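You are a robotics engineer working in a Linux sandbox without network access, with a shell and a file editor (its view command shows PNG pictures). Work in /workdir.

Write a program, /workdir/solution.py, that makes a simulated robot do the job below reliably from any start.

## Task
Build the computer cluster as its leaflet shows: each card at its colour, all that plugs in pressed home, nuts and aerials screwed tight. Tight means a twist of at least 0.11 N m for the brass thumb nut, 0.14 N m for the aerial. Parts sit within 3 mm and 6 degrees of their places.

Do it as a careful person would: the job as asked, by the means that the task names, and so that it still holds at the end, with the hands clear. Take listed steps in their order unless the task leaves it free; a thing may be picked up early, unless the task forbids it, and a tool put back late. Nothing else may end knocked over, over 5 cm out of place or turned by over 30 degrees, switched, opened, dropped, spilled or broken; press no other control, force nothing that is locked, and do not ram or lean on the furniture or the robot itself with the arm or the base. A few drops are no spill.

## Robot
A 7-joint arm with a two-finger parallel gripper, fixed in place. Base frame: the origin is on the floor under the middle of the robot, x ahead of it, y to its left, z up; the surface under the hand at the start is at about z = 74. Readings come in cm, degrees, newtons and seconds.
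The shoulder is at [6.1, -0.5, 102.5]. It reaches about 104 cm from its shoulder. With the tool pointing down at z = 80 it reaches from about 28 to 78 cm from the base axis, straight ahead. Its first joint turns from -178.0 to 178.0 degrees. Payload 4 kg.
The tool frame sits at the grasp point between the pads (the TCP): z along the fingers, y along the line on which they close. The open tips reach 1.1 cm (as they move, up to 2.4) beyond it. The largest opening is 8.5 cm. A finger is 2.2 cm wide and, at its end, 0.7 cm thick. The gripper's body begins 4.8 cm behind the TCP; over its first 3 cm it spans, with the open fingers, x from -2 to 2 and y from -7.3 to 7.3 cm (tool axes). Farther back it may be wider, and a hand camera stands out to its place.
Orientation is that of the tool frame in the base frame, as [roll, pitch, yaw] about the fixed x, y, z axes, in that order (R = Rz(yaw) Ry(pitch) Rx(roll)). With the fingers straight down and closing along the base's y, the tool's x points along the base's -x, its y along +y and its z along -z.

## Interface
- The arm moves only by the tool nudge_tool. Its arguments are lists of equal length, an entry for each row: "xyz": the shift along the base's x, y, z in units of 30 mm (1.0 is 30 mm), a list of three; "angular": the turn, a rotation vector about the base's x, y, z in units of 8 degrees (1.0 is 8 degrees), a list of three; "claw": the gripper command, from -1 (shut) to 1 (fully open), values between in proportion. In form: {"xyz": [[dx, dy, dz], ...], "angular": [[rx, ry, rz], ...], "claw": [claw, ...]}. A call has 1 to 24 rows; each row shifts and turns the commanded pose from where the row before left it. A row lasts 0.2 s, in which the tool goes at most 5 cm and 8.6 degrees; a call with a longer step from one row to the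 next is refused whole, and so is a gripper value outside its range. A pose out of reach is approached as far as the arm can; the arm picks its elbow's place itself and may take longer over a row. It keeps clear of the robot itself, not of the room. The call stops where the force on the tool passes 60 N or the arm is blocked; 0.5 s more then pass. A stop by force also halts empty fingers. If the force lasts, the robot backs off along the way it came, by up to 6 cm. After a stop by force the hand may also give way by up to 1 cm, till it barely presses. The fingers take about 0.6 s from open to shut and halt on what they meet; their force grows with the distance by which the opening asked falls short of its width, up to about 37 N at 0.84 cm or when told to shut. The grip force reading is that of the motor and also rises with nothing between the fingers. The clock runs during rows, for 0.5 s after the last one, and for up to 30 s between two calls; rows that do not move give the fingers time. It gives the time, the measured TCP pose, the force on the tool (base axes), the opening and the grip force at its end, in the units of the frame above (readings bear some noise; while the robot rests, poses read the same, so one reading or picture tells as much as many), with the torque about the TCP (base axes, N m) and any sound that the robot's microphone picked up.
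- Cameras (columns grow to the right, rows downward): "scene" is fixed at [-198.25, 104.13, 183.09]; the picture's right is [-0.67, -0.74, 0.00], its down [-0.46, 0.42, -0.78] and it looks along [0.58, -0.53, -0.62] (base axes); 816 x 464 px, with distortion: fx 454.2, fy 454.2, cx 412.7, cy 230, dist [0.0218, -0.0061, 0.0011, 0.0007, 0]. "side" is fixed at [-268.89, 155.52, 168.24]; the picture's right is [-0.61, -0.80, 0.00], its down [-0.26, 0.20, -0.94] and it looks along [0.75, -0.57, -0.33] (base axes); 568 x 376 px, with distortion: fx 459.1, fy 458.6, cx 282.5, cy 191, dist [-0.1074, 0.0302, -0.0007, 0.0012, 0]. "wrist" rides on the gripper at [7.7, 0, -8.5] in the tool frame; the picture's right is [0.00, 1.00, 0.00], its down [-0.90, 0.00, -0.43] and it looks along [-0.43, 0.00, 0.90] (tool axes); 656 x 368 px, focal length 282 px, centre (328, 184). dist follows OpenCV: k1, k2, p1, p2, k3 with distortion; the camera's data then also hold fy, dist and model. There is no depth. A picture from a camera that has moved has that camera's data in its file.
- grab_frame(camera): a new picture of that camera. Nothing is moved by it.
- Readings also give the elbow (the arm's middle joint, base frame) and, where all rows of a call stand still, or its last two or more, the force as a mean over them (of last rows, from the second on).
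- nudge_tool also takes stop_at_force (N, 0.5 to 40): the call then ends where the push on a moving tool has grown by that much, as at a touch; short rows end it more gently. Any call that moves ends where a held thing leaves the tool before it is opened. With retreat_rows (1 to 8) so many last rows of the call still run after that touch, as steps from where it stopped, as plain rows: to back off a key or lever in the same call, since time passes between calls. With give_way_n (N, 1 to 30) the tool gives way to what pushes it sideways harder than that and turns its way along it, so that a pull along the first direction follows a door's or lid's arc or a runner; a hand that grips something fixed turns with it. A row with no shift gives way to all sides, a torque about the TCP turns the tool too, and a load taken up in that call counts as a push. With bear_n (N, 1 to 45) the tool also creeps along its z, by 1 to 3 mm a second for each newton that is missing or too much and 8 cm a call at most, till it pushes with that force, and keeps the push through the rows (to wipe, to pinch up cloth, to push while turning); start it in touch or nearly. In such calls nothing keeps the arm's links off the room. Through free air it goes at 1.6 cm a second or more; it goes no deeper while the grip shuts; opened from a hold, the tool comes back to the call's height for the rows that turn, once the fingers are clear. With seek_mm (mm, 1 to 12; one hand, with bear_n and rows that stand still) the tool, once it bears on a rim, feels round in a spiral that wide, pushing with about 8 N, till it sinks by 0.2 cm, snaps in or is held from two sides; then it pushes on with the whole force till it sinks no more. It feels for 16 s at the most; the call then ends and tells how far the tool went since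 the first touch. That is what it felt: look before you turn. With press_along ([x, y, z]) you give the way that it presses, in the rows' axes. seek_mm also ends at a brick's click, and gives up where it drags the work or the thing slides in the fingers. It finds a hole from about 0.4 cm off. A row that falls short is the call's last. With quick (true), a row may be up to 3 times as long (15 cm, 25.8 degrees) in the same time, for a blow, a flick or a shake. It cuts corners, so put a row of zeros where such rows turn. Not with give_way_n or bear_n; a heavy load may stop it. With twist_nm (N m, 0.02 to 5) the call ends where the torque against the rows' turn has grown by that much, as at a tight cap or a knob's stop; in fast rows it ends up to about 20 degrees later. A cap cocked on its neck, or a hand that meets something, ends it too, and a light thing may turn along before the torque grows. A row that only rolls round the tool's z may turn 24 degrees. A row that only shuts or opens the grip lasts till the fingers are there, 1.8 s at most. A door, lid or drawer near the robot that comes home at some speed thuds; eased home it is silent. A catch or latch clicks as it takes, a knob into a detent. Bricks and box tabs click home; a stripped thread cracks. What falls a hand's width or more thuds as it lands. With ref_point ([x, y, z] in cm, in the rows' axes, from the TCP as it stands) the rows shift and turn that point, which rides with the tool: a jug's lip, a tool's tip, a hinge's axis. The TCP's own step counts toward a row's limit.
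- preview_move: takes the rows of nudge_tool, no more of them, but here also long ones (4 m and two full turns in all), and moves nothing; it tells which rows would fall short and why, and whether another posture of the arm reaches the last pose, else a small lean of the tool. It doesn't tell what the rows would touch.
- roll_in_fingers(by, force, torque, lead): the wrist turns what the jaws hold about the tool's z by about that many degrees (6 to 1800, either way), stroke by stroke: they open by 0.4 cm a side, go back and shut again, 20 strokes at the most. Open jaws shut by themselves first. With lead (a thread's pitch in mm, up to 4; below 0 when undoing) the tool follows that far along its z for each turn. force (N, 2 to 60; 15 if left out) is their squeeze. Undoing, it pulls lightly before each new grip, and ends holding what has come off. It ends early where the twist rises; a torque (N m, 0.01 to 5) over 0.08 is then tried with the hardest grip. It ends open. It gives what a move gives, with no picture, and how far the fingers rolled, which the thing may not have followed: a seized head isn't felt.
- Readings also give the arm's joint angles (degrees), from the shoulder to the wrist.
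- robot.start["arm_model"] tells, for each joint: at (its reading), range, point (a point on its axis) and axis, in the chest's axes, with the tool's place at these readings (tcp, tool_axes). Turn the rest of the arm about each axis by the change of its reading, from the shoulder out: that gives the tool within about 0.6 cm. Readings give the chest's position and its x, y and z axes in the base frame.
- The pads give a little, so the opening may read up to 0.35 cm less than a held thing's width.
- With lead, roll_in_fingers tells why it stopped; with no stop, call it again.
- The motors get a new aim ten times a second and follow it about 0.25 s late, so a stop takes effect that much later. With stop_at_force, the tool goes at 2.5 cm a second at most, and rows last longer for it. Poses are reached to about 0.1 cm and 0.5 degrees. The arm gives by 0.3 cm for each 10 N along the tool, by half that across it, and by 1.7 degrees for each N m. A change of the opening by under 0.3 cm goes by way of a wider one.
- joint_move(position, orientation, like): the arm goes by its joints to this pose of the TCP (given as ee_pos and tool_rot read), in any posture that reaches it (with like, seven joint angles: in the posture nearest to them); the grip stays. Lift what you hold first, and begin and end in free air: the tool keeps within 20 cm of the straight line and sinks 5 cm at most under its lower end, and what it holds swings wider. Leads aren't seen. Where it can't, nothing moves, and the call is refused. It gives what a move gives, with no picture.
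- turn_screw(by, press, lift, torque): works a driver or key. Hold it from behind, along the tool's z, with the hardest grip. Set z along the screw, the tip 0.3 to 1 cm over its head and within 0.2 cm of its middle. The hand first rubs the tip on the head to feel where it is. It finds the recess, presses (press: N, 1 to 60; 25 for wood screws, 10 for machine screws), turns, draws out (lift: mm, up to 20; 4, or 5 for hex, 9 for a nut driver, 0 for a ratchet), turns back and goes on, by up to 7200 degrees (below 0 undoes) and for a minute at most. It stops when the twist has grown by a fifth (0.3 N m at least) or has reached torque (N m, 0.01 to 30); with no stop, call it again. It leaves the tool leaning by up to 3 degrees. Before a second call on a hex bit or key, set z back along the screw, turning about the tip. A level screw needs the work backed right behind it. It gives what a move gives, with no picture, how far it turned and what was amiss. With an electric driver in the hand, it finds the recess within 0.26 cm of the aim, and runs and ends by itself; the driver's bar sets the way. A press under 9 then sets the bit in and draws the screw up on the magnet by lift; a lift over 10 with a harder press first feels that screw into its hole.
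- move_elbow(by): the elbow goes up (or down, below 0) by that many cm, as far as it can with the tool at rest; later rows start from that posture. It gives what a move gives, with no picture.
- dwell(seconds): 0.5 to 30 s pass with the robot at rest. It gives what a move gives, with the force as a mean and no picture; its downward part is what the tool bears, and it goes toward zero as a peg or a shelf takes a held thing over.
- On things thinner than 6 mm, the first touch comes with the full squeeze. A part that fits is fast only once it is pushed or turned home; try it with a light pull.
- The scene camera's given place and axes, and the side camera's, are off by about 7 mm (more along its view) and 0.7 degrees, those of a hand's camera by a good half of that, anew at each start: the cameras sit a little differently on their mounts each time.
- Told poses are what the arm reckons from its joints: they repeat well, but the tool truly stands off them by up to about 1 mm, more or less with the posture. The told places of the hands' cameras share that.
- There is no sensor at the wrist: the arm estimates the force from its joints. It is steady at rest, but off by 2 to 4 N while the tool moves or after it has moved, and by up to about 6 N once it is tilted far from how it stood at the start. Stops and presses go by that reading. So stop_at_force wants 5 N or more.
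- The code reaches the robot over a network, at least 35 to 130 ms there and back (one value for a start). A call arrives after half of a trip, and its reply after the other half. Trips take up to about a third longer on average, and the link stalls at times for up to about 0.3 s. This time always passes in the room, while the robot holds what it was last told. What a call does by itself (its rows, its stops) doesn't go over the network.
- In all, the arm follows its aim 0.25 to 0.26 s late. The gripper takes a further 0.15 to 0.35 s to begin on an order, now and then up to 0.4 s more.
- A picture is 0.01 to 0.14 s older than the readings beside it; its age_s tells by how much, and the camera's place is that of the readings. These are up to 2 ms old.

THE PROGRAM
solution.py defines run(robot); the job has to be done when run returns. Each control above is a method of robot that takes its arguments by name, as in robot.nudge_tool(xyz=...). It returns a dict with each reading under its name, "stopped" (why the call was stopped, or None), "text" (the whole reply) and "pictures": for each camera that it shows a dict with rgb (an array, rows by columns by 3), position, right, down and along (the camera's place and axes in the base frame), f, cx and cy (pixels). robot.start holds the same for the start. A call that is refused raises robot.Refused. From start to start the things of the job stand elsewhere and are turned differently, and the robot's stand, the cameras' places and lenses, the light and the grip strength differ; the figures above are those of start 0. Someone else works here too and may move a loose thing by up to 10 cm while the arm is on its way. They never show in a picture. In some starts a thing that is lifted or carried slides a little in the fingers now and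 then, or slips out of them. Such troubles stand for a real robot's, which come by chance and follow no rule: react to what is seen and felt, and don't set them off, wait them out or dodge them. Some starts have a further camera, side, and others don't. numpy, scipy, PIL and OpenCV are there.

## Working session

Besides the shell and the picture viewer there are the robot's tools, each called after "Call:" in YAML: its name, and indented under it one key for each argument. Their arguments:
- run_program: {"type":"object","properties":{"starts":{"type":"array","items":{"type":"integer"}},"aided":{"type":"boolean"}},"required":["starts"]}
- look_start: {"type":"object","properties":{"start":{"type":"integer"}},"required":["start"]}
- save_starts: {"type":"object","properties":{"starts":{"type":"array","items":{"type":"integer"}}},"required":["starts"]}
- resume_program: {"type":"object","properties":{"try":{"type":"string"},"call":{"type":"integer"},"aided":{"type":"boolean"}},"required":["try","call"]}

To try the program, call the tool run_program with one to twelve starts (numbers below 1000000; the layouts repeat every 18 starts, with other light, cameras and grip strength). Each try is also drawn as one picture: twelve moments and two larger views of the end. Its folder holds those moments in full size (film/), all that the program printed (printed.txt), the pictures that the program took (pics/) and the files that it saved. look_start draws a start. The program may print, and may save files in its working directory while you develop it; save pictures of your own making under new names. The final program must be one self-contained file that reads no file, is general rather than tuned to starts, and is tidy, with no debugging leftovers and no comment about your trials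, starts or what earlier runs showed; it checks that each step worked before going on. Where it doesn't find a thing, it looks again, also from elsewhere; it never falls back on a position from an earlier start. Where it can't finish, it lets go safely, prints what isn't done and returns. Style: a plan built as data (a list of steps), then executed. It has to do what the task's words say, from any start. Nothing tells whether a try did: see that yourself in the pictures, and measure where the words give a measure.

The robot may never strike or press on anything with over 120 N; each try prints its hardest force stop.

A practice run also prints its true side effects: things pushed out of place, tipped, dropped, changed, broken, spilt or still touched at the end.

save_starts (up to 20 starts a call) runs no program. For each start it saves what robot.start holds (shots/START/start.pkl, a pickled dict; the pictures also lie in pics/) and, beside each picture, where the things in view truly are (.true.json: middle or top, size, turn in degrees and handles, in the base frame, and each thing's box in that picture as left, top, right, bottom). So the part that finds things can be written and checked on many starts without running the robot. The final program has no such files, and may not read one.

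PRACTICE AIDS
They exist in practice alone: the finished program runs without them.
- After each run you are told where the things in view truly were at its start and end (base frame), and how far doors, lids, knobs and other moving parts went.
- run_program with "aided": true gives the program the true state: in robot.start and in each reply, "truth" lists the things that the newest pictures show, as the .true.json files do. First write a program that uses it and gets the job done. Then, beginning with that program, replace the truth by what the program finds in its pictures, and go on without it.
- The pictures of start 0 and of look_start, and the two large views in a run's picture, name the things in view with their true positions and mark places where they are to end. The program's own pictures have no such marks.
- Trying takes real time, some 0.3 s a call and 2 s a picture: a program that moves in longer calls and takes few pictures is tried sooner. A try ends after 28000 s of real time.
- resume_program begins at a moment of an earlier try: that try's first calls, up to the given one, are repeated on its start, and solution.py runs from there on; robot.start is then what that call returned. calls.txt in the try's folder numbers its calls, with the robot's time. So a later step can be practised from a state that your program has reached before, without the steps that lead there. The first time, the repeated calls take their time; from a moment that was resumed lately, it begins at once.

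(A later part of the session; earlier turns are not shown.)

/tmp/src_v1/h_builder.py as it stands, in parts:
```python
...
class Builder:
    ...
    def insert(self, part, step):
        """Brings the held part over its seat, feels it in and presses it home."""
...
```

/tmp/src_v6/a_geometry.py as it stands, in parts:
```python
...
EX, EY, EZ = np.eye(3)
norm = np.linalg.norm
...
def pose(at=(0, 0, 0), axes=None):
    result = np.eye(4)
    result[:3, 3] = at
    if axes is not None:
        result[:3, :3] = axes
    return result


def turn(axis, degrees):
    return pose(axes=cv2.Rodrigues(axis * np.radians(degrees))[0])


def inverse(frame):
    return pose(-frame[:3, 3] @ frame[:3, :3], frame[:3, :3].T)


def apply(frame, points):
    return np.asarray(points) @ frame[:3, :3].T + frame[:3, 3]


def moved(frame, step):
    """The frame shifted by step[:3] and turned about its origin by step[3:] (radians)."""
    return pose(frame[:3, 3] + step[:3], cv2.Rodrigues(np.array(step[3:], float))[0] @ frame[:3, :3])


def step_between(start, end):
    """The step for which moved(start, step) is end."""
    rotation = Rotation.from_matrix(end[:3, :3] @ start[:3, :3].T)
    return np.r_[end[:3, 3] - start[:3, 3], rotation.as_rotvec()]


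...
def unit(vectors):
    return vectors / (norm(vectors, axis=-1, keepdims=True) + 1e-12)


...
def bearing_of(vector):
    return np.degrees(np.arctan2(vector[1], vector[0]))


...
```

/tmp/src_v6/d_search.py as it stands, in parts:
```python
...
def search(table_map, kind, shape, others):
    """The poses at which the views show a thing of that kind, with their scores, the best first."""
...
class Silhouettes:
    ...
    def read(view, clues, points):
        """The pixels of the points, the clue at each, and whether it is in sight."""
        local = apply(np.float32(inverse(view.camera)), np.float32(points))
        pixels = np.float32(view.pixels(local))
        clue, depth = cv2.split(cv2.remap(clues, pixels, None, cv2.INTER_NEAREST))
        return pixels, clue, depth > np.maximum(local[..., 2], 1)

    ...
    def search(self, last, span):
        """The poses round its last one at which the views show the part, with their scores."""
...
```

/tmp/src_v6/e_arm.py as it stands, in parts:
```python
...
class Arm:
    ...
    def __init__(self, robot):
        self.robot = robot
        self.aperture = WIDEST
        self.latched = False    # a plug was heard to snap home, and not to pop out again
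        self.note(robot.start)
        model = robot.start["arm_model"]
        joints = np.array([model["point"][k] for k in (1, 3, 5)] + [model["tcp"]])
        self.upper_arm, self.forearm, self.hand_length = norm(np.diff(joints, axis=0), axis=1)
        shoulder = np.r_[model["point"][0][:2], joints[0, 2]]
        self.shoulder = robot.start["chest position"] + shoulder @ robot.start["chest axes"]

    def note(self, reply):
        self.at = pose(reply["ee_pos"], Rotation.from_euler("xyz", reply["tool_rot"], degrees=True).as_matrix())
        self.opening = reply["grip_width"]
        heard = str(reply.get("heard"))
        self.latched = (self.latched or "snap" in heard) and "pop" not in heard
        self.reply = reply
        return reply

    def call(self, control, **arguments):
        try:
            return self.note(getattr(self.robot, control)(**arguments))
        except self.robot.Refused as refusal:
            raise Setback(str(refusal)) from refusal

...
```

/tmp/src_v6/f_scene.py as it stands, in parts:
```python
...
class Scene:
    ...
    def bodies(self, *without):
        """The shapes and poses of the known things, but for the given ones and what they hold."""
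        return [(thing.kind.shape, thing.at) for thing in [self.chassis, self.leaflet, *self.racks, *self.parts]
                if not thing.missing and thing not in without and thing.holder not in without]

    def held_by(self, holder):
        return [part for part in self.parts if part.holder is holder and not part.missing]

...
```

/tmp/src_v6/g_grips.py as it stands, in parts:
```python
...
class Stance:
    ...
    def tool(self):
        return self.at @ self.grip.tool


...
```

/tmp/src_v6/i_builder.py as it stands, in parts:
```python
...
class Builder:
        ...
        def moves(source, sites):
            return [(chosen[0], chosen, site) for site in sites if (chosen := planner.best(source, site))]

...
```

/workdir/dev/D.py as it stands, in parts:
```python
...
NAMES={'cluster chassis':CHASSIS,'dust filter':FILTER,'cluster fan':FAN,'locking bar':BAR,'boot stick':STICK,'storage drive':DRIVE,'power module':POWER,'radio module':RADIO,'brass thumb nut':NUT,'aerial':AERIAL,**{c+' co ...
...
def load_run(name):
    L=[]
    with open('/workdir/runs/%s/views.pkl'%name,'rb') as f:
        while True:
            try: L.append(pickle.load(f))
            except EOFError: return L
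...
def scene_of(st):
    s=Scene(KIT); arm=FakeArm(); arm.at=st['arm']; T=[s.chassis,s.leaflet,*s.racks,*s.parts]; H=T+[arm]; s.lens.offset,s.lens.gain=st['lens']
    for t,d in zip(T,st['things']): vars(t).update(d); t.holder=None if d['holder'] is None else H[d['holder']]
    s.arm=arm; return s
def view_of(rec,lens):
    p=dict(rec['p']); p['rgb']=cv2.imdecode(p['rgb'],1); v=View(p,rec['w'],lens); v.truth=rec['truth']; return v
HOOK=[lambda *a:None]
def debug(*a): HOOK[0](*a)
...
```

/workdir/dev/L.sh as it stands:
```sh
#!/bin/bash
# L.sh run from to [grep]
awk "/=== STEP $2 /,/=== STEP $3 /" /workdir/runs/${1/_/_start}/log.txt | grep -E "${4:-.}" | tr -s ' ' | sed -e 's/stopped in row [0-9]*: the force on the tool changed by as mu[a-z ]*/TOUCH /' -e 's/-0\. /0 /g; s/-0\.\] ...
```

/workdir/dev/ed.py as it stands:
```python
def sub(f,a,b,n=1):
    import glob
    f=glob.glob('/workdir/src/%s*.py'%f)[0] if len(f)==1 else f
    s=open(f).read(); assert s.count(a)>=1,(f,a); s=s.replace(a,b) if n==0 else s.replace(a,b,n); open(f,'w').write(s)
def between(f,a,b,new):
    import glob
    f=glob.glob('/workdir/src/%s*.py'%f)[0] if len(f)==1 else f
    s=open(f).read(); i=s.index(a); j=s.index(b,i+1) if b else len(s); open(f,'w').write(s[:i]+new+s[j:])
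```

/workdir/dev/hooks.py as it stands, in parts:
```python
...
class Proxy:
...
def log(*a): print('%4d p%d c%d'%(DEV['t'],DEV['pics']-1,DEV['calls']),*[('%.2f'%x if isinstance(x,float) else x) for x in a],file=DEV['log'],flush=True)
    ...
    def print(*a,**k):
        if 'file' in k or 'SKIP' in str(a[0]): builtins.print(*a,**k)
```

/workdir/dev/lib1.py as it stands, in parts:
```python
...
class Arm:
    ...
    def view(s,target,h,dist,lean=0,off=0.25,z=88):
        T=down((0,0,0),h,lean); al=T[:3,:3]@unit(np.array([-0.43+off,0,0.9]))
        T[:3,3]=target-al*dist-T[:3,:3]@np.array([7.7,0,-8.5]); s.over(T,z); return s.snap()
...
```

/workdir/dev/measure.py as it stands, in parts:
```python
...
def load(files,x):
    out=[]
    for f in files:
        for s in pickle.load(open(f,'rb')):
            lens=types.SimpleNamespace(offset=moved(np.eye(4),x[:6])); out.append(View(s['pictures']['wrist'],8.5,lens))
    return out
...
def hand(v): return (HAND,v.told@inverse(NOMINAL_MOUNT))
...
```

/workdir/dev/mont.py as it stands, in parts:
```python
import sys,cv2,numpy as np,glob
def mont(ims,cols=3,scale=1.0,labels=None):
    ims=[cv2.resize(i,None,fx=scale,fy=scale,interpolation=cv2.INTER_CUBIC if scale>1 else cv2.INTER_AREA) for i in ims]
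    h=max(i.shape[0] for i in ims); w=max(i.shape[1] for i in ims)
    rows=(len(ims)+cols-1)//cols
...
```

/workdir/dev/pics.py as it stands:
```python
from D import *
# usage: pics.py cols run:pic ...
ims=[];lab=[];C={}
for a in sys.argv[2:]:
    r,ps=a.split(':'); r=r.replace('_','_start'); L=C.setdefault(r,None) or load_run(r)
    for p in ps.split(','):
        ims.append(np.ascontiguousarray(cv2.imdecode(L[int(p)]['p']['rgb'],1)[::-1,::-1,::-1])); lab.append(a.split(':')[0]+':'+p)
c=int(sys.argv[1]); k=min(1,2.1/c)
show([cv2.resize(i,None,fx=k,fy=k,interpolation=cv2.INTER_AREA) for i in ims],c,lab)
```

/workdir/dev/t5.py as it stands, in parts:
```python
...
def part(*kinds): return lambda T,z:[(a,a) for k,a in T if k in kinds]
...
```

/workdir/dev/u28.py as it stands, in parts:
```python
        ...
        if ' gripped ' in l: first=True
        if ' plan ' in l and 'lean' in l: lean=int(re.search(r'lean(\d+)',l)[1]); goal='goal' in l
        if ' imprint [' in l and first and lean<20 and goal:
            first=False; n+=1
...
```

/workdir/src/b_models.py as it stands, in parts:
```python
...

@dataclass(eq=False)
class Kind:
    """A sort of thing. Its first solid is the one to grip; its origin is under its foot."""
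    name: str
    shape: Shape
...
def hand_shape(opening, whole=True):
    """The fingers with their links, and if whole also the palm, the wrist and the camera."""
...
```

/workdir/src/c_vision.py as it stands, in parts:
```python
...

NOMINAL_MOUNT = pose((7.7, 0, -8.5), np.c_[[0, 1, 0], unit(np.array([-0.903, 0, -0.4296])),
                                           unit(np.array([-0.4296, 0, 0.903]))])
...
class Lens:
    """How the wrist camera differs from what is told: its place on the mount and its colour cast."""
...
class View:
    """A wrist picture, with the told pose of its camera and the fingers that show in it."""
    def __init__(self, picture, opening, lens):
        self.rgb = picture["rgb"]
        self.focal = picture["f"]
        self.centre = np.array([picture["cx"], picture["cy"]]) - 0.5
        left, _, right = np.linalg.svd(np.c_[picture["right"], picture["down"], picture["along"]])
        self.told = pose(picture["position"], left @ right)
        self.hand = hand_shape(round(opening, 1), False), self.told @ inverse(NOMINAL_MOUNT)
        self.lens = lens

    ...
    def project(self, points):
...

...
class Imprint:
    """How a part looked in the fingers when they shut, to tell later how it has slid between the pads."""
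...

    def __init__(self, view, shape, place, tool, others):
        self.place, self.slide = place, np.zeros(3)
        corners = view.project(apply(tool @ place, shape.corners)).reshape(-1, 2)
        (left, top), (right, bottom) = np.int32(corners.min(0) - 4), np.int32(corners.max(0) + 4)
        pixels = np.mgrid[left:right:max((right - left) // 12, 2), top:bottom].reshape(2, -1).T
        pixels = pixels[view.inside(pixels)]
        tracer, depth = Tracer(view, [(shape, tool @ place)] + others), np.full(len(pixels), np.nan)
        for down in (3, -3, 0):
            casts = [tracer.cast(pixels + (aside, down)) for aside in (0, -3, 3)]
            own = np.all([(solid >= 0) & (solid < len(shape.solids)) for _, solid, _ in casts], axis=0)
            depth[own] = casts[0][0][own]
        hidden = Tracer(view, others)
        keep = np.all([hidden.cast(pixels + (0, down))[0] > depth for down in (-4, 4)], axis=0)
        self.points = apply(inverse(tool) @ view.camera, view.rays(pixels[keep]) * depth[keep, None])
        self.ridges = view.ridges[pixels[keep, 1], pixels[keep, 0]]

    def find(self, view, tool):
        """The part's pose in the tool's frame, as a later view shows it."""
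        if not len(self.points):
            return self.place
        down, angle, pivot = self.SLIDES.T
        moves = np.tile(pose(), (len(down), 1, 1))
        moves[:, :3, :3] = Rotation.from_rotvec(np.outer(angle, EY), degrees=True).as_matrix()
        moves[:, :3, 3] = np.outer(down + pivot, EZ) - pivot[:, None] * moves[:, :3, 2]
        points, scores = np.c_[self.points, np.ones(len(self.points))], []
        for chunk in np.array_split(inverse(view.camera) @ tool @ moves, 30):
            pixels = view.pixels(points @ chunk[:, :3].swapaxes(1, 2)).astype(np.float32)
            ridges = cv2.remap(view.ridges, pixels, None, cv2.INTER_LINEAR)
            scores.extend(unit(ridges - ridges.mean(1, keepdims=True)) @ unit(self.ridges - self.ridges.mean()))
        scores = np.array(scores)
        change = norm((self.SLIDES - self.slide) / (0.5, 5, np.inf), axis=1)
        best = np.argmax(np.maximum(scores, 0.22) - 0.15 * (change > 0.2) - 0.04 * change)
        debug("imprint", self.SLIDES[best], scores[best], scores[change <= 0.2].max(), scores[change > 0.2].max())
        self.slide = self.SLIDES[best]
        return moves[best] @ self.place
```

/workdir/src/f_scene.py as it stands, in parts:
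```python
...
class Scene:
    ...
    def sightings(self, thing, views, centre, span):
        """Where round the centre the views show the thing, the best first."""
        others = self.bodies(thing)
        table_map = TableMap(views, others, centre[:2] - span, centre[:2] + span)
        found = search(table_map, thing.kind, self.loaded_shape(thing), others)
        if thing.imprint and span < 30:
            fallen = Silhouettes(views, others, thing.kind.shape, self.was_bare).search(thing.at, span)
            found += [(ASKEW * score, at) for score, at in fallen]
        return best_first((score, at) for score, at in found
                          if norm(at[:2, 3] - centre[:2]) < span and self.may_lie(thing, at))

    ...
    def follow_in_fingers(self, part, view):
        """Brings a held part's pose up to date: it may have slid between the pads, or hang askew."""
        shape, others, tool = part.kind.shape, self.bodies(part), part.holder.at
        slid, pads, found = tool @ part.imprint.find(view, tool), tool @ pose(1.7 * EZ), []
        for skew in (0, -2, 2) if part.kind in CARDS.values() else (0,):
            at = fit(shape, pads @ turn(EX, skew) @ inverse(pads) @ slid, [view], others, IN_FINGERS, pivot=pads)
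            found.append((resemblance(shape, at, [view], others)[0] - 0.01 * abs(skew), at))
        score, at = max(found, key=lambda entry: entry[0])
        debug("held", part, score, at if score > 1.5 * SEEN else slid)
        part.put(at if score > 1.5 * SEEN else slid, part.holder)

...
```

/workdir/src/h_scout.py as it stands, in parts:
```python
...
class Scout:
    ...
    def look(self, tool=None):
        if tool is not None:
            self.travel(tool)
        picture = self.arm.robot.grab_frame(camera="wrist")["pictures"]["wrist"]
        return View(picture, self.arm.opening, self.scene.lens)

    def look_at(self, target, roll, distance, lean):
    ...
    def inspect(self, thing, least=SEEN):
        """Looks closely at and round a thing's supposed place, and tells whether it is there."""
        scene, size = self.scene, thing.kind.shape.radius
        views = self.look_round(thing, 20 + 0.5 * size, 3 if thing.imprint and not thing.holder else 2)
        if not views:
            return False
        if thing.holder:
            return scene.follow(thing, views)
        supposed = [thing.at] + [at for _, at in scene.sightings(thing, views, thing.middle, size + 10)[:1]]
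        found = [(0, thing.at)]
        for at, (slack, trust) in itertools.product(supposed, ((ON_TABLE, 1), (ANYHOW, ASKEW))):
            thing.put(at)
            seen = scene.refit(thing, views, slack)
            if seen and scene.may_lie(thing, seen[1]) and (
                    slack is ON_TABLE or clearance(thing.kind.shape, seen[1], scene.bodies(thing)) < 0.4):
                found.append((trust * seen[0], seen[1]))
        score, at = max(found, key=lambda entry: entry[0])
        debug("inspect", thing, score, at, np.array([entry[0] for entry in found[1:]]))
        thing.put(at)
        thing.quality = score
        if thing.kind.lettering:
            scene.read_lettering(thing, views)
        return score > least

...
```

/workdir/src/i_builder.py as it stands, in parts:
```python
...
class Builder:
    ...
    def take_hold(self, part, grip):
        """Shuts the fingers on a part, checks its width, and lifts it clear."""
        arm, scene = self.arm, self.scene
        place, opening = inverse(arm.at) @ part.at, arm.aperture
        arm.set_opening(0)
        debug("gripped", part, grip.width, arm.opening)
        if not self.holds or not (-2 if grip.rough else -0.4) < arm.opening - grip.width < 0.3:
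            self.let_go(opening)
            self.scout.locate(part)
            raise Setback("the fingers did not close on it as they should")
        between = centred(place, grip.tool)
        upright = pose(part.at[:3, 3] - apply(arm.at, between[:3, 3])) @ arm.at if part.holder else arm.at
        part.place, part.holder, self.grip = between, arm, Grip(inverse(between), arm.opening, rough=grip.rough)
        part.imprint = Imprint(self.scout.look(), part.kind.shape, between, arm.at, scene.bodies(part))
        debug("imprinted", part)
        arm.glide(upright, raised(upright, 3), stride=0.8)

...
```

View /workdir/v/a.png

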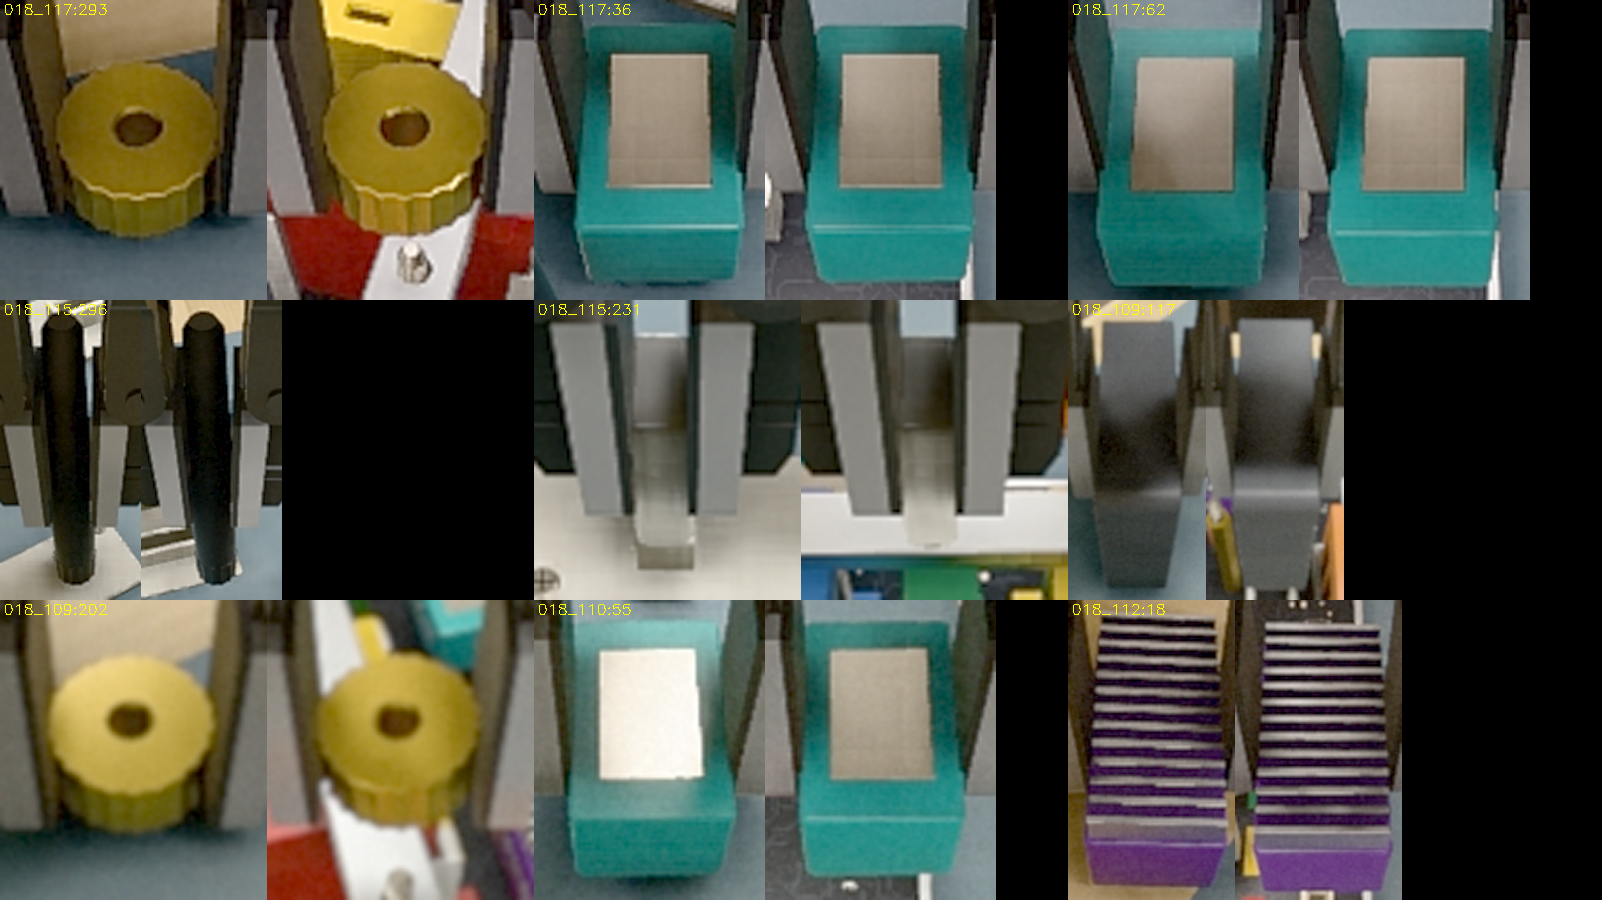

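```bash
cd /workdir/dev; cat > u29.py <<'E'
from D import *
for r in ('018_start117','018_start115','018_start114','018_start109','018_start112'):
    L=[x for x in load_run(r) if x['state']]; A=[];Y=[];W=[]
    for rec in L:
        v=View(rec['p'],8.5,Lens()); t=rec['state']['arm']; d=step_between(t,v.hand[1]); A.append(np.c_[np.eye(3),t[:3,:3]]); Y.append(d[:3]); W.append(np.degrees(d[3:]))
    A=np.vstack(A)
    for Z in (Y,W):
        x=np.linalg.lstsq(A,np.ravel(Z))[0]; res=(np.ravel(Z)-A@x).reshape(-1,3); print(r[-3:],x,'res',res.std(0),'max',abs(res).max(0))
    if r[-3:]=='117':
        for k in list(range(274,286)): print('   ',L[k]['state']['arm'][:3,3],round(bearing_of(L[k]['state']['arm'][:3,0])),Y[k])
S=pickle.load(open('/workdir/data/s0.pkl','rb')); print(S[0]['text'][:600]); print(S[0]['taken'])
E
python u29.py
```

```text
117 [-0.125 -0.04  -0.01  -0.024 -0.012  0.024] res [0.02  0.019 0.019] max [0.082 0.07  0.086]
117 [-0.051  0.021 -0.095 -0.003 -0.045 -0.008] res [0.035 0.04  0.041] max [0.118 0.147 0.22 ]
    [33.55 39.16 90.15] 135 [-0.118 -0.064 -0.032]
    [33.38 15.81 90.78] 120 [-0.107 -0.052 -0.016]
    [37.54 15.09 90.73] 40 [-0.135 -0.045 -0.021]
    [34.98 13.04 86.58] 32 [-0.171 -0.086 -0.032]
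    [34.93 12.95 76.66] 31 [-0.131 -0.016 -0.03 ]
    [27.95 44.86 90.59] 150 [-0.094 -0.058 -0.045]
    [28.05 44.75 90.23] 150 [-0.099 -0.075 -0.034]
    [28.16 44.71 91.89] 150 [-0.143 -0.066 -0.031]
    [27.65 44.9  96.59] 160 [-0.118 -0.072 -0.019]
    [28.1  45.14 96.54] 80 [-0.127 -0.078 -0.024]
    [28.15 45.48 97.38] 80 [-0.14  -0.082 -0.052]
    [25.04 47.23 96.68] 140 [-0.096 -0.1   -0.016]
115 [ 0.116  0.009 -0.013 -0.02   0.01   0.026] res [0.028 0.027 0.033] max [0.174 0.105 0.156]
115 [ 0.08  -0.026  0.036 -0.003 -0.042 -0.002] res [0.06  0.056 0.061] max [0.4   0.217 0.373]
114 [-0.065 -0.09  -0.009 -0.024 -0.012  0.029] res [0.025 0.024 0.025] max [0.1   0.097 0.096]
114 [ 0.071  0.026 -0.064  0.002 -0.042  0.011] res [0.046 0.05  0.052] max [0.206 0.223 0.201]
109 [ 0.099  0.043 -0.014 -0.026  0.017  0.02 ] res [0.029 0.032 0.031] max [0.242 0.199 0.141]
109 [-0.065 -0.031  0.122  0.003 -0.043  0.01 ] res [0.055 0.05  0.062] max [0.237 0.231 0.327]
112 [-0.093 -0.038 -0.006 -0.024 -0.006  0.024] res [0.021 0.021 0.019] max [0.104 0.062 0.055]
112 [-0.042  0.093 -0.049 -0.003 -0.045 -0.005] res [0.043 0.042 0.041] max [0.163 0.157 0.13 ]
taken
```

```bash
cd /workdir/dev; cat > e14.py <<'E'
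from ed import *
between('c','NOMINAL_MOUNT =','\n\n\n@dataclass','''NOMINAL_MOUNT = pose((7.68, 0, -8.47)) @ turn(EY, -25.49) @ turn(EZ, 90)''')
sub('c','''        self.hand = hand_shape(round(opening, 1), False), self.told @ inverse(NOMINAL_MOUNT)
''','''        self.tool = self.told @ inverse(NOMINAL_MOUNT)
        self.hand = hand_shape(round(opening, 1), False), self.tool
''')
sub('c','''    def __init__(self, view, shape, place, tool, others):
        self.place, self.slide = place, np.zeros(3)
''','''    def __init__(self, view, shape, place, others):
        self.place, self.slide, tool = place, np.zeros(3), view.tool
''')
sub('c','def find(self, view, tool):','def find(self, view):')
sub('c','inverse(view.camera) @ tool @ moves','inverse(view.camera) @ view.tool @ moves')
sub('f','part.imprint.find(view, tool)','part.imprint.find(view)')
sub('f','self.bodies(part), part.holder.at','self.bodies(part), view.tool')
sub('i','between, arm.at, scene.bodies(part))','between, scene.bodies(part))')
sub('e','''        self.note(robot.start)
''','''        self.bias = np.zeros(6)     # from the tool's pose as read to its pose as the camera's data tell it
        self.note(robot.start)
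''')
sub('e','''        self.at = pose(reply["ee_pos"], Rotation.from_euler("xyz", reply["tool_rot"], degrees=True).as_matrix())
''','''        axes = Rotation.from_euler("xyz", reply["tool_rot"], degrees=True).as_matrix()
        self.at = moved(pose(reply["ee_pos"], axes), self.bias)
''')
sub('e','''    def call(self, control''','''    def agree_with(self, view):
        self.bias += 0.25 * step_between(self.at, view.tool)
        self.at = view.tool

    def call(self, control''')
sub('h','''        return View(picture, self.arm.opening, self.scene.lens)
''','''        view = View(picture, self.arm.opening, self.scene.lens)
        self.arm.agree_with(view)
        return view
''')
sub('f','''        others = self.bodies(thing)
        table_map =''','''        if not views:
            return []
        others = self.bodies(thing)
        table_map =''')
E
grep -q "agree_with" ../src/e_arm.py || python e14.py
cat > mkimp.py <<'E'
from D import *
import re
C=[]
for f in sorted(glob.glob('../runs/%s*/log.txt'%sys.argv[1])):
    T=open(f).read().splitlines(); first=False; r=f.split('/')[2]; L=load_run(r)
    for i,l in enumerate(T):
        if ' gripped ' in l: first=True
        if ' plan ' in l and 'lean' in l: lean=int(re.search(r'lean(\d+)',l)[1])
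        if ' imprint [' in l and first:
            first=False; p=int(l.split()[1][1:]); s=scene_of(L[p-1]['state']); part=s.held_by(s.arm)[0]; a,b=(view_of(L[q],s.lens) for q in (p-1,p))
            im=Imprint(a,part.kind.shape,part.place,s.bodies(part)); got=[]
            import inspect
            HOOK[0]=lambda *x: got.append(np.float16(inspect.currentframe().f_back.f_back.f_locals['scores']))
            im.find(b); tr=[t for t in b.truth if NAMES.get(t['name']) is part.kind]; m=apply(b.tool@part.place,part.kind.shape.middle)
            tr=min(tr,key=lambda t:norm(m-t['centre']),default=None)
            C.append((r[:3]+'_'+r[9:],p,part.kind.name,lean,got[0],tr and ((tr['centre']-m)@b.tool[:3,:3]).round(2),tr and tr['tilt']))
pickle.dump(C,open('../data/imp.pkl','wb')); print(len(C))
E
cat > u30.py <<'E'
from D import *
S=np.array(list(itertools.product(np.arange(-10, 31) * 0.04, np.arange(-36, 37) * 0.3, (0, 1, 2)))); ch=norm(S/(.5,5,np.inf),axis=1)
for r,p,k,lean,sc,d,tilt in pickle.load(open('../data/imp.pkl','rb')):
    b=np.argmax(np.maximum(sc,.22)-.15*(ch>.2)-.04*ch)
    if ch[b]>.2 or (d is not None and .3<norm(d)<1.5 and lean<20): print(r,p,k,lean,S[b],'%.2f %.2f'%(sc[b],sc[ch<=.2].max()),d,tilt)
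E
python - <<'E'
import sys; sys.path.insert(0,'/workdir/dev')
from D import *
print(NOMINAL_MOUNT)
E
time python mkimp.py "01[78]"; python u30.py
```

```text
[[ 0.    -0.903 -0.43   7.68 ]
 [ 1.     0.     0.     0.   ]
 [ 0.    -0.43   0.903 -8.47 ]
 [ 0.     0.     0.     1.   ]]
493
017_100 149 radio module 0 [-0.04  0.9   2.  ] 0.59 0.59 [-0.35  0.07 -0.04] 1
017_100 154 dust filter 1 [0.04 0.3  1.  ] 0.33 0.33 [-0.3  -0.04  0.01] 0
017_100 195 drive 0 [0. 0. 0.] 0.21 0.22 [-0.62 -0.04 -0.04] 0
017_100 307 boot stick 0 [0.04 0.6  0.  ] 0.53 0.53 [-0.28 -0.08 -0.08] 1
017_102 86 fan 45 [0.6 3.9 0. ] 0.50 0.13 [0.2  0.16 0.46] 180
017_102 93 fan 0 [0.16 2.7  2.  ] 0.61 0.36 [0.21 0.01 0.08] 177
017_102 157 blue card 3 [0.32 0.9  1.  ] 0.65 -0.01 [ 0.29 -0.04  0.36] 1
017_103 46 dust filter 7 [0. 0. 0.] 0.48 0.48 [ 0.24 -0.2  -0.01] 0
017_103 62 fan 7 [ 0.  -0.3  2. ] 0.61 0.61 [ 0.33  0.09 -0.13] 91
017_103 69 fan 0 [0.  0.3 0. ] 0.66 0.66 [ 0.3  -0.16 -0.04] 90
017_103 90 fan 0 [0. 0. 0.] -0.01 0.08 [ 0.54 -0.13  1.21] 80
017_103 112 drive 8 [-0.04  0.9   0.  ] 0.28 0.28 [ 0.39 -0.13 -0.17] 7
017_103 179 locking bar 0 [-0.04  0.3   1.  ] 0.51 0.51 [-0.3  -0.12 -0.06] 1
017_103 209 boot stick 0 [ 0.08 -3.9   1.  ] 0.71 0.46 [ 0.17 -0.19 -0.12] 1
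017_104 205 drive 0 [-0.04  0.    0.  ] 0.37 0.37 [-0.36  0.   -0.06] 180
017_104 356 boot stick 0 [ 0.04 -0.6   1.  ] 0.39 0.39 [-0.2  -0.09 -0.5 ] 107
017_105 122 fan 0 [0. 0. 0.] 0.71 0.71 [-0.35 -0.08  0.04] 90
017_105 136 fan 0 [0.08 2.4  1.  ] 0.44 0.26 [0.16 0.04 0.17] 88
017_105 192 red card 7 [ 0.4 -1.8  1. ] 0.57 -0.03 [-0.1   0.06  0.41] 1
017_106 34 radio module 0 [0.32 1.2  1.  ] 0.53 -0.07 [-0.12  0.    0.42] 0
017_106 101 yellow card 8 [0.2 1.8 2. ] 0.55 0.34 [ 0.02 -0.12  0.41] 1
017_107 131 green card 10 [ 0.4 -0.3  2. ] 0.43 0.03 [-0.07  0.02  0.38] 0
017_107 241 boot stick 5 [0.  0.6 0. ] 0.37 0.37 [-0.13 -0.02 -0.46] 106
017_107 248 boot stick 60 [ 0.28 -3.9   0.  ] 0.58 0.30 [ 0.11 -0.03 -0.13] 3
017_107 264 boot stick 11 [-0.2  6.3  0. ] 0.47 0.25 [-0.04  0.04  0.07] 89
017_107 271 boot stick 60 [ 0.12 -7.5   2.  ] 0.57 0.30 [ 0.04 -0.07 -0.01] 3
017_108 201 yellow card 6 [0.  0.9 2. ] 0.34 0.34 [ 0.17 -1.   -0.13] 12
017_108 275 locking bar 0 [-0.04  0.3   2.  ] 0.54 0.54 [ 0.33  0.04 -0.13] 1
018_109 127 drive 7 [0.24 1.8  0.  ] 0.55 0.27 [ 0.17 -0.05  0.36] 2
018_109 132 red card 2 [0.04 3.6  1.  ] 0.58 0.19 [ 0.04 -0.02  0.22] 4
018_109 149 yellow card 3 [ 0.  -0.6  0. ] 0.54 0.54 [-0.32 -0.01  0.08] 1
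018_109 241 boot stick 45 [-0.12  3.    0.  ] 0.63 0.38 [-0.01 -0.1   0.06] 1
018_109 274 boot stick 60 [ 0.4 -4.5  0. ] 0.62 0.18 [ 0.1  -0.15 -0.07] 1
018_110 100 red card 3 [-0.04 -0.3   2.  ] 0.50 0.50 [-0.34  0.17 -0.02] 1
018_110 181 boot stick 0 [0.08 5.7  2.  ] 0.46 0.27 [-0.25  0.07 -0.06] 1
018_110 225 boot stick 30 [-0.28  9.9   0.  ] 0.61 0.27 [-0.16  0.06 -0.14] 1
018_112 18 power module 0 [0.04 0.9  1.  ] 0.50 0.50 [0.01 0.07 0.33] 0
018_112 25 radio module 0 [0.24 1.5  2.  ] 0.55 0.19 [ 0.03 -0.1   0.22] 1
018_112 91 yellow card 3 [-0.04 -0.6   2.  ] 0.44 0.44 [ 0.27  0.15 -0.04] 2
018_112 132 thumb nut 0 [-0.2  0.6  2. ] 0.53 0.13 None None
018_113 287 red card 17 [ 0.  -0.9  2. ] 0.43 0.43 [-0.28  0.16 -0.12] 1
018_113 494 boot stick 60 [ 0.24 -6.    1.  ] 0.50 0.29 [-0.    0.06 -0.17] 0
018_114 40 dust filter 0 [ 0.08 -0.3   2.  ] 0.54 0.54 [ 0.46 -0.03 -0.59] 15
018_114 83 fan 45 [0.6 2.4 2. ] 0.52 0.15 [-0.18  0.03  0.65] 2
018_115 231 boot stick 0 [-0.12  3.9   0.  ] 0.58 0.39 [-0.15 -0.07 -0.09] 0
018_115 252 boot stick 44 [ 0.4 -6.   0. ] 0.57 0.27 [ 0.12 -0.08 -0.03] 1
018_116 140 red card 33 [-0.28 10.5   0.  ] 0.49 0.23 [-0.02  0.06 -0.02] 0
018_117 114 drive 2 [-0.04  0.9   0.  ] 0.49 0.49 [ 0.6   0.05 -0.51] 9
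018_117 129 yellow card 3 [ 0.  -0.3  0. ] 0.59 0.59 [0.31 0.14 0.11] 2
018_117 256 green card 12 [ 0.04 -0.9   0.  ] 0.38 0.38 [0.31 0.02 0.18] 88
018_117 267 blue card 3 [ 0.  -0.6  2. ] 0.59 0.59 [ 0.29  0.13 -0.03] 1
real	1m56.620s
user	2m1.567s
sys	0m4.991s
```

```bash
cd /workdir/dev; cat > e15.py <<'E'
from ed import *
sub('c','np.arange(-10, 31) * 0.04, np.arange(-36, 37) * 0.3','np.arange(-1, 26) * 0.04, np.arange(-20, 21) * 0.3')
between('c','        points, scores = np.c_[self.points','        return moves[best] @ self.place','''        points, scores, shifts = np.c_[self.points, np.ones(len(self.points))], [], []
        rows = view.project(apply(view.tool, self.points))[:, 1]
        for chunk in np.array_split(inverse(view.camera) @ view.tool @ moves, 10):
            pixels = view.pixels(points @ chunk[:, :3].swapaxes(1, 2)).astype(np.float32)
            ridges = cv2.remap(view.ridges, pixels, None, cv2.INTER_LINEAR)
            scores.extend(unit(ridges - ridges.mean(1, keepdims=True)) @ unit(self.ridges - self.ridges.mean()))
            shifts.extend((rows - pixels[..., 1]) @ unit(self.ridges) ** 2)
        change = norm((self.SLIDES - self.slide) / (0.5, 5, np.inf), axis=1)
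        doubt = np.where(np.abs(shifts) > 1.8, 0.15, 1)     # other light alone shifts edges by a pixel or so
        best = np.argmax(np.maximum(scores, 0.22) - doubt * (change > 0.2) - 0.04 * change)
        debug("imprint", self.SLIDES[best], scores[best], np.array(scores)[change <= 0.2].max(), shifts[best])
        self.slide = self.SLIDES[best]
''')
E
grep -q "doubt" ../src/c_vision.py || python e15.py
sed -i "s/HOOK\[0\]=lambda \*x: got.append.*/HOOK[0]=lambda *x: got.append(x[1:])/" mkimp.py
cat > u30.py <<'E'
from D import *
for r,p,k,lean,g,d,tilt in pickle.load(open('../data/imp.pkl','rb')):
    if norm(g[0][:2]/(.5,5))>.2: print(r,p,k,lean,g[0],'%.2f %.2f %.1f'%g[1:],d,tilt)
E
time python mkimp.py "01[78]"; python u30.py
```

```text
493
017_102 86 fan 45 [0.6 3.9 0. ] 0.50 0.13 9.4 [0.2  0.16 0.46] 180
017_102 93 fan 0 [0.16 2.7  2.  ] 0.61 0.36 1.9 [0.21 0.01 0.08] 177
017_102 157 blue card 3 [0.32 0.9  1.  ] 0.65 -0.01 4.1 [ 0.29 -0.04  0.36] 1
017_105 192 red card 7 [ 0.4 -1.8  1. ] 0.57 -0.06 3.8 [-0.1   0.06  0.41] 1
017_106 34 radio module 0 [0.32 1.2  1.  ] 0.53 -0.07 4.1 [-0.12  0.    0.42] 0
017_106 101 yellow card 8 [0.2 1.8 2. ] 0.55 0.34 2.3 [ 0.02 -0.12  0.41] 1
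017_107 131 green card 10 [ 0.4 -0.3  2. ] 0.43 0.02 5.6 [-0.07  0.02  0.38] 0
018_109 127 drive 7 [0.24 1.8  0.  ] 0.55 0.23 3.7 [ 0.17 -0.05  0.36] 2
018_109 132 red card 2 [0.04 3.6  1.  ] 0.58 0.19 1.9 [ 0.04 -0.02  0.22] 4
018_109 274 boot stick 60 [ 0.36 -3.6   0.  ] 0.60 0.18 1.8 [ 0.1  -0.15 -0.07] 1
018_112 25 radio module 0 [0.24 1.5  2.  ] 0.55 0.19 2.9 [ 0.03 -0.1   0.22] 1
018_114 83 fan 45 [0.6 2.4 2. ] 0.52 0.10 6.7 [-0.18  0.03  0.65] 2
real	1m1.903s
user	1m1.198s
sys	0m2.861s
```

```bash
cd /workdir/dev; P="plan|!|SETBACK|inspect|DROP|gripped|seek"; ./L.sh 018_113 5 6 "$P" | cut -c1-140| head -22; echo;  ./L.sh 018_114 16 17 "plan.*0. 1\.\]|seek|SETBACK|gripped" | cut -c1-170 | sed 's/F \[.*j7//' | tail -17; echo; ./L.sh 018_111 9 10 "plan|seek|SETBACK|held"| sed 's/F \[.*j7//'|cut -c1-140
```

```text
 691 p96 plan drive cost 3.75 w0.8 grip [0. 1.07 6.02] lean15 roll31 open2.6 c0.20 | lean15 roll23 open1.3 c2.72 goal [62.92 25.94]
 699 p97 gripped drive .80 .81
 701 p98 SETBACK drive it cannot be put there as it is held
 703 p98 DROPPED [53.97, 26.92, 95.41]
 703 p98 SETBACK drive DROPPED
 845 p131 inspect drive .22 at [47.04 14.4 76.7] [0. 1. 0.] d [8.53 -6.22 -5.1] [53. 72.8 -.8] ERR [-18.06 -9.3 -2.3] yaw-82 tilt90/0 [.22 .
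 845 p131 plan drive cost 9.36 w0.8 grip [0. 1.64 3.47] lean60 roll146 open2.6 c3.22 | lean30 roll-152 open1.3 c4.68 goal [62.92 25.94]
 863 p132 gripped drive .80 .00
 878 p135 inspect drive .11 at [46.61 16.68 76.7] [0. 1. 0] d [.06 -.03 0] [0. 0 -.2] ERR [-18.49 -7.02 -2.3] yaw-81 tilt90/0 [.09 .11]
 929 p144 inspect drive .25 at [48.51 12.85 76.7] [0. 1. 0.] d [-.01 0 0.] [0. 0 .1] ERR [-16.59 -10.85 -2.3] yaw-78 tilt90/0 [.19 .25]
 944 p147 inspect drive .16 at [43.06 19.34 74.4] [-1. 0 0] d [0 .01 0] [0 0 .1] ERR [-22.04 -4.36 -4.6] yaw31 tilt90/0 [.05 .16]
1026 p165 inspect drive .12 at [43.57 19.03 74.4] [-1. 0 0] d [0 0. 0] [0. 0 0] ERR [-21.53 -4.67 -4.6] yaw79 tilt90/0 [.07 .12 .11]
1039 p168 inspect drive .15 at [49.83 14.38 74.4] [-1. 0 0] d [0. 0 0] [0. 0 0.] ERR [-15.27 -9.32 -4.6] yaw53 tilt90/0 [.07 .15 .12]
1086 p180 inspect drive .24 at [49.58 12.02 77.9] [0 0. -1.] d [-.01 0 0] [0 0. -.3] ERR [-15.52 -11.68 -1.1] yaw-80 tilt180/0 [.21 .24]
1086 p180 SETBACK drive the fingers did not close on it as they should
1086 p180 plan drive cost 3.84 w0.8 grip [0. 1.3 4.25] lean45 roll-34 open2.6 c1.67 | lean45 roll78 open2.6 c1.73 [0. 1. 0.] [37.23 26.03]
1121 p181 gripped drive .80 .00
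1132 p184 inspect drive .19 at [48.77 11.74 77.19] [.51 .84 .21] d [0. -.13 0.] [0. 0. .5] ERR [-16.33 -11.96 -1.81] yaw-80 tilt78/0 [.06 .1
1175 p193 inspect drive .35 at [45.05 15.85 76.7] [0. 1. 0.] d [.01 0 0.] [0 0. 0.] ERR [-20.05 -7.85 -2.3] yaw-81 tilt90/0 [.27 .35]
1189 p196 inspect drive .16 at [48.47 12.42 77.66] [.45 -.82 -.34] d [.06 -.03 0] [0. 0 .1] ERR [-16.63 -11.28 -1.34] yaw-82 tilt110/0 [.12 
1271 p214 inspect drive .23 at [45.44 15.17 76.7] [0 1. 0.] d [.02 -.01 0.] [0 0. 0] ERR [-19.66 -8.53 -2.3] yaw-81 tilt90/0 [.14 .23]
1284 p217 inspect drive .18 at [48.48 12.84 77.9] [0. 0. -1.] d [0. .01 0.] [0 0. -.2] ERR [-16.62 -10.86 -1.1] yaw-76 tilt180/0 [.18 .18]

2006 p315 gripped boot stick .77 .79
2009 p316 SETBACK boot stick DROPPED
2073 p326 gripped boot stick 1.53 1.58
2093 p329 seek boot stick [-.03 .04 .67] TOUCH - -  13.70 ERR [.15 -.13 -.03] yaw-0 tilt0/1
2098 p329 seek boot stick [-.26 .3 .02] it sank and bears again, or is held from t - [-.22, .3, -.68]  14.00 ERR [.22 -.06 .02] yaw-0 tilt1/1
2151 p341 SETBACK boot stick it was not where it had been seen
2172 p342 gripped boot stick 1.53 1.58
2215 p349 gripped boot stick 1.53 1.58
2234 p352 seek boot stick [-.13 .19 -.2] - -  11.10 ERR [.15 -.09 -.3] yaw-0 tilt0/10
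2285 p364 SETBACK boot stick it was not where it had been seen
2305 p365 gripped boot stick 1.53 1.65
2348 p372 gripped boot stick 1.53 1.58
2360 p374 SETBACK boot stick it has slipped
2456 p399 SETBACK boot stick it was not where it had been seen

 790 p126 plan blue card cost 4.06 w1.6 grip [0. -.92 7.15] lean8 roll-30 open3.4 c0.12 | lean7 roll-4 open2.1 c2.79 goal [44.99 44.04]
 800 p128 SETBACK blue card it cannot be put there as it is held
 819 p131 held blue card .59 d [.12 -.08 -.04] [.3 .9 -.1] ERR [-.05 .12 -.01] yaw0 tilt1/1
 822 p132 held blue card .51 d [.08 -.02 -.04] [0. .3 -.1] ERR [-.04 .17 .05] yaw1 tilt0/1
 826 p132 seek blue card [.03 -.06 4.21] TOUCH - -  2.90 ERR [-.05 .05 .12] yaw-0 tilt0/2
 827 p132 SETBACK blue card it did not go in
 845 p135 held blue card .48 d [.09 .02 -.08] [-.8 .6 -.4] ERR [-.1 .14 .06] yaw0 tilt1/1
 848 p136 held blue card .53 d [.01 -.02 .08] [.1 0 0] ERR [-.09 .15 .02] yaw-0 tilt0/1
 855 p136 seek blue card [.03 .1 .53] TOUCH - -  3.40 ERR [-.16 .14 .04] yaw0 tilt0/1
 857 p136 seek blue card [.08 .12 -.01] snap -  3.40 ERR [-.14 .14 0] yaw0 tilt0/0
```

```bash
cd /workdir/dev; python pics.py 3 018_113:99,101,103 018_114:329,330,353; echo "stick into rack pocket:"; for f in ../runs/01[78]*/log.txt; do awk '/ plan boot stick.*1\.\] \[/ && !/-1\.\] \[/{on=1; s=""; next} on&&/seek/{s=s" "substr($0,index($0,"["),20); e=substr($0,index($0,"ERR"))} on&&/SETBACK/{print s,e,"FAIL",$7,$8,$9,$10; on=0} on&&/gripped/&&s!=""{print s,e,"OK"; on=0}' $f; done | tr -s ' ' | sed 's/0\././g' | cut -c1-140; grep -h "cannot be put" ../runs/018*/log.txt | cut -d' ' -f5-8 | sort | uniq -c
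```

```text
stick into rack pocket:
 [.05 .03 .65] sto [-.2 -.14 -. ] ERR [-.08 -.12 -.01] yaw1 tilt1/1 OK
 FAIL stopped in row 5:
 FAIL stopped in row 6:
 FAIL stopped in row 6:
 [-.05 -.06 .6 ] [-.32 .12 -.08] ERR [ .16 -.19 -.09] yaw0 tilt1/1 FAIL it was not where
 [-.1 -.05 .69] [ .09 -.16 .01] ERR [ .1 -.12 -.1 ] yaw-0 tilt1/6 OK
 [ .06 -.02 .66] [-.3 -.35 .06] ERR [-.13 -.12 -.06] yaw-0 tilt0/5 FAIL it did not go
 [-.03 -.02 .3 ] ERR [ .03 -.08 .29] yaw0 tilt0/3 OK
 [.02 .06 .65] sto [ .17 -.38 -. ] ERR [ .24 -.2 -.01] yaw0 tilt1/5 OK
 [-.01 .04 .73] [ .2 -.15 .05] ERR [ .05 -.1 .03] yaw-0 tilt1/1 OK
 [ .06 -.06 .09] ERR [ .05 -.02 .08] yaw-0 tilt0/0 OK
 [.09 .06 .7 ] sto [-.07 -.14 .03] ERR [-.11 -.19 . ] yaw0 tilt0/1 OK
 FAIL stopped in row 1:
 [.04 .07 .74] sto [ .17 -.06 .05] ERR [ .08 -.08 .06] yaw-0 tilt2/1 OK
 [-.03 .04 .67] [-.26 .3 .02] ERR [ .22 -.06 .02] yaw-0 tilt1/1 FAIL it was not where
 [-.13 .19 -.2 ] ERR [ .15 -.09 -.3 ] yaw-0 tilt0/10 FAIL it was not where
 ERR [ .15 -.09 -.3 ] yaw-0 tilt0/10 FAIL it has slipped 
 [-.14 .14 .09] ERR [ .24 -.31 -.01] yaw-2 tilt0/7 FAIL it was not where
 [-.07 .04 .21] ERR [ .06 -.08 .21] yaw-0 tilt0/3 OK
 [ .05 -.03 .67] [-.22 -.09 .01] ERR [-.02 -.09 -. ] yaw-1 tilt2/1 OK
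 [ .18 .01 -.04] ERR [ .06 -.03 -.07] yaw-0 tilt1/1 OK
      1 SETBACK blue card it
      1 SETBACK drive it cannot
      1 SETBACK fan it cannot
      1 SETBACK red card it
```

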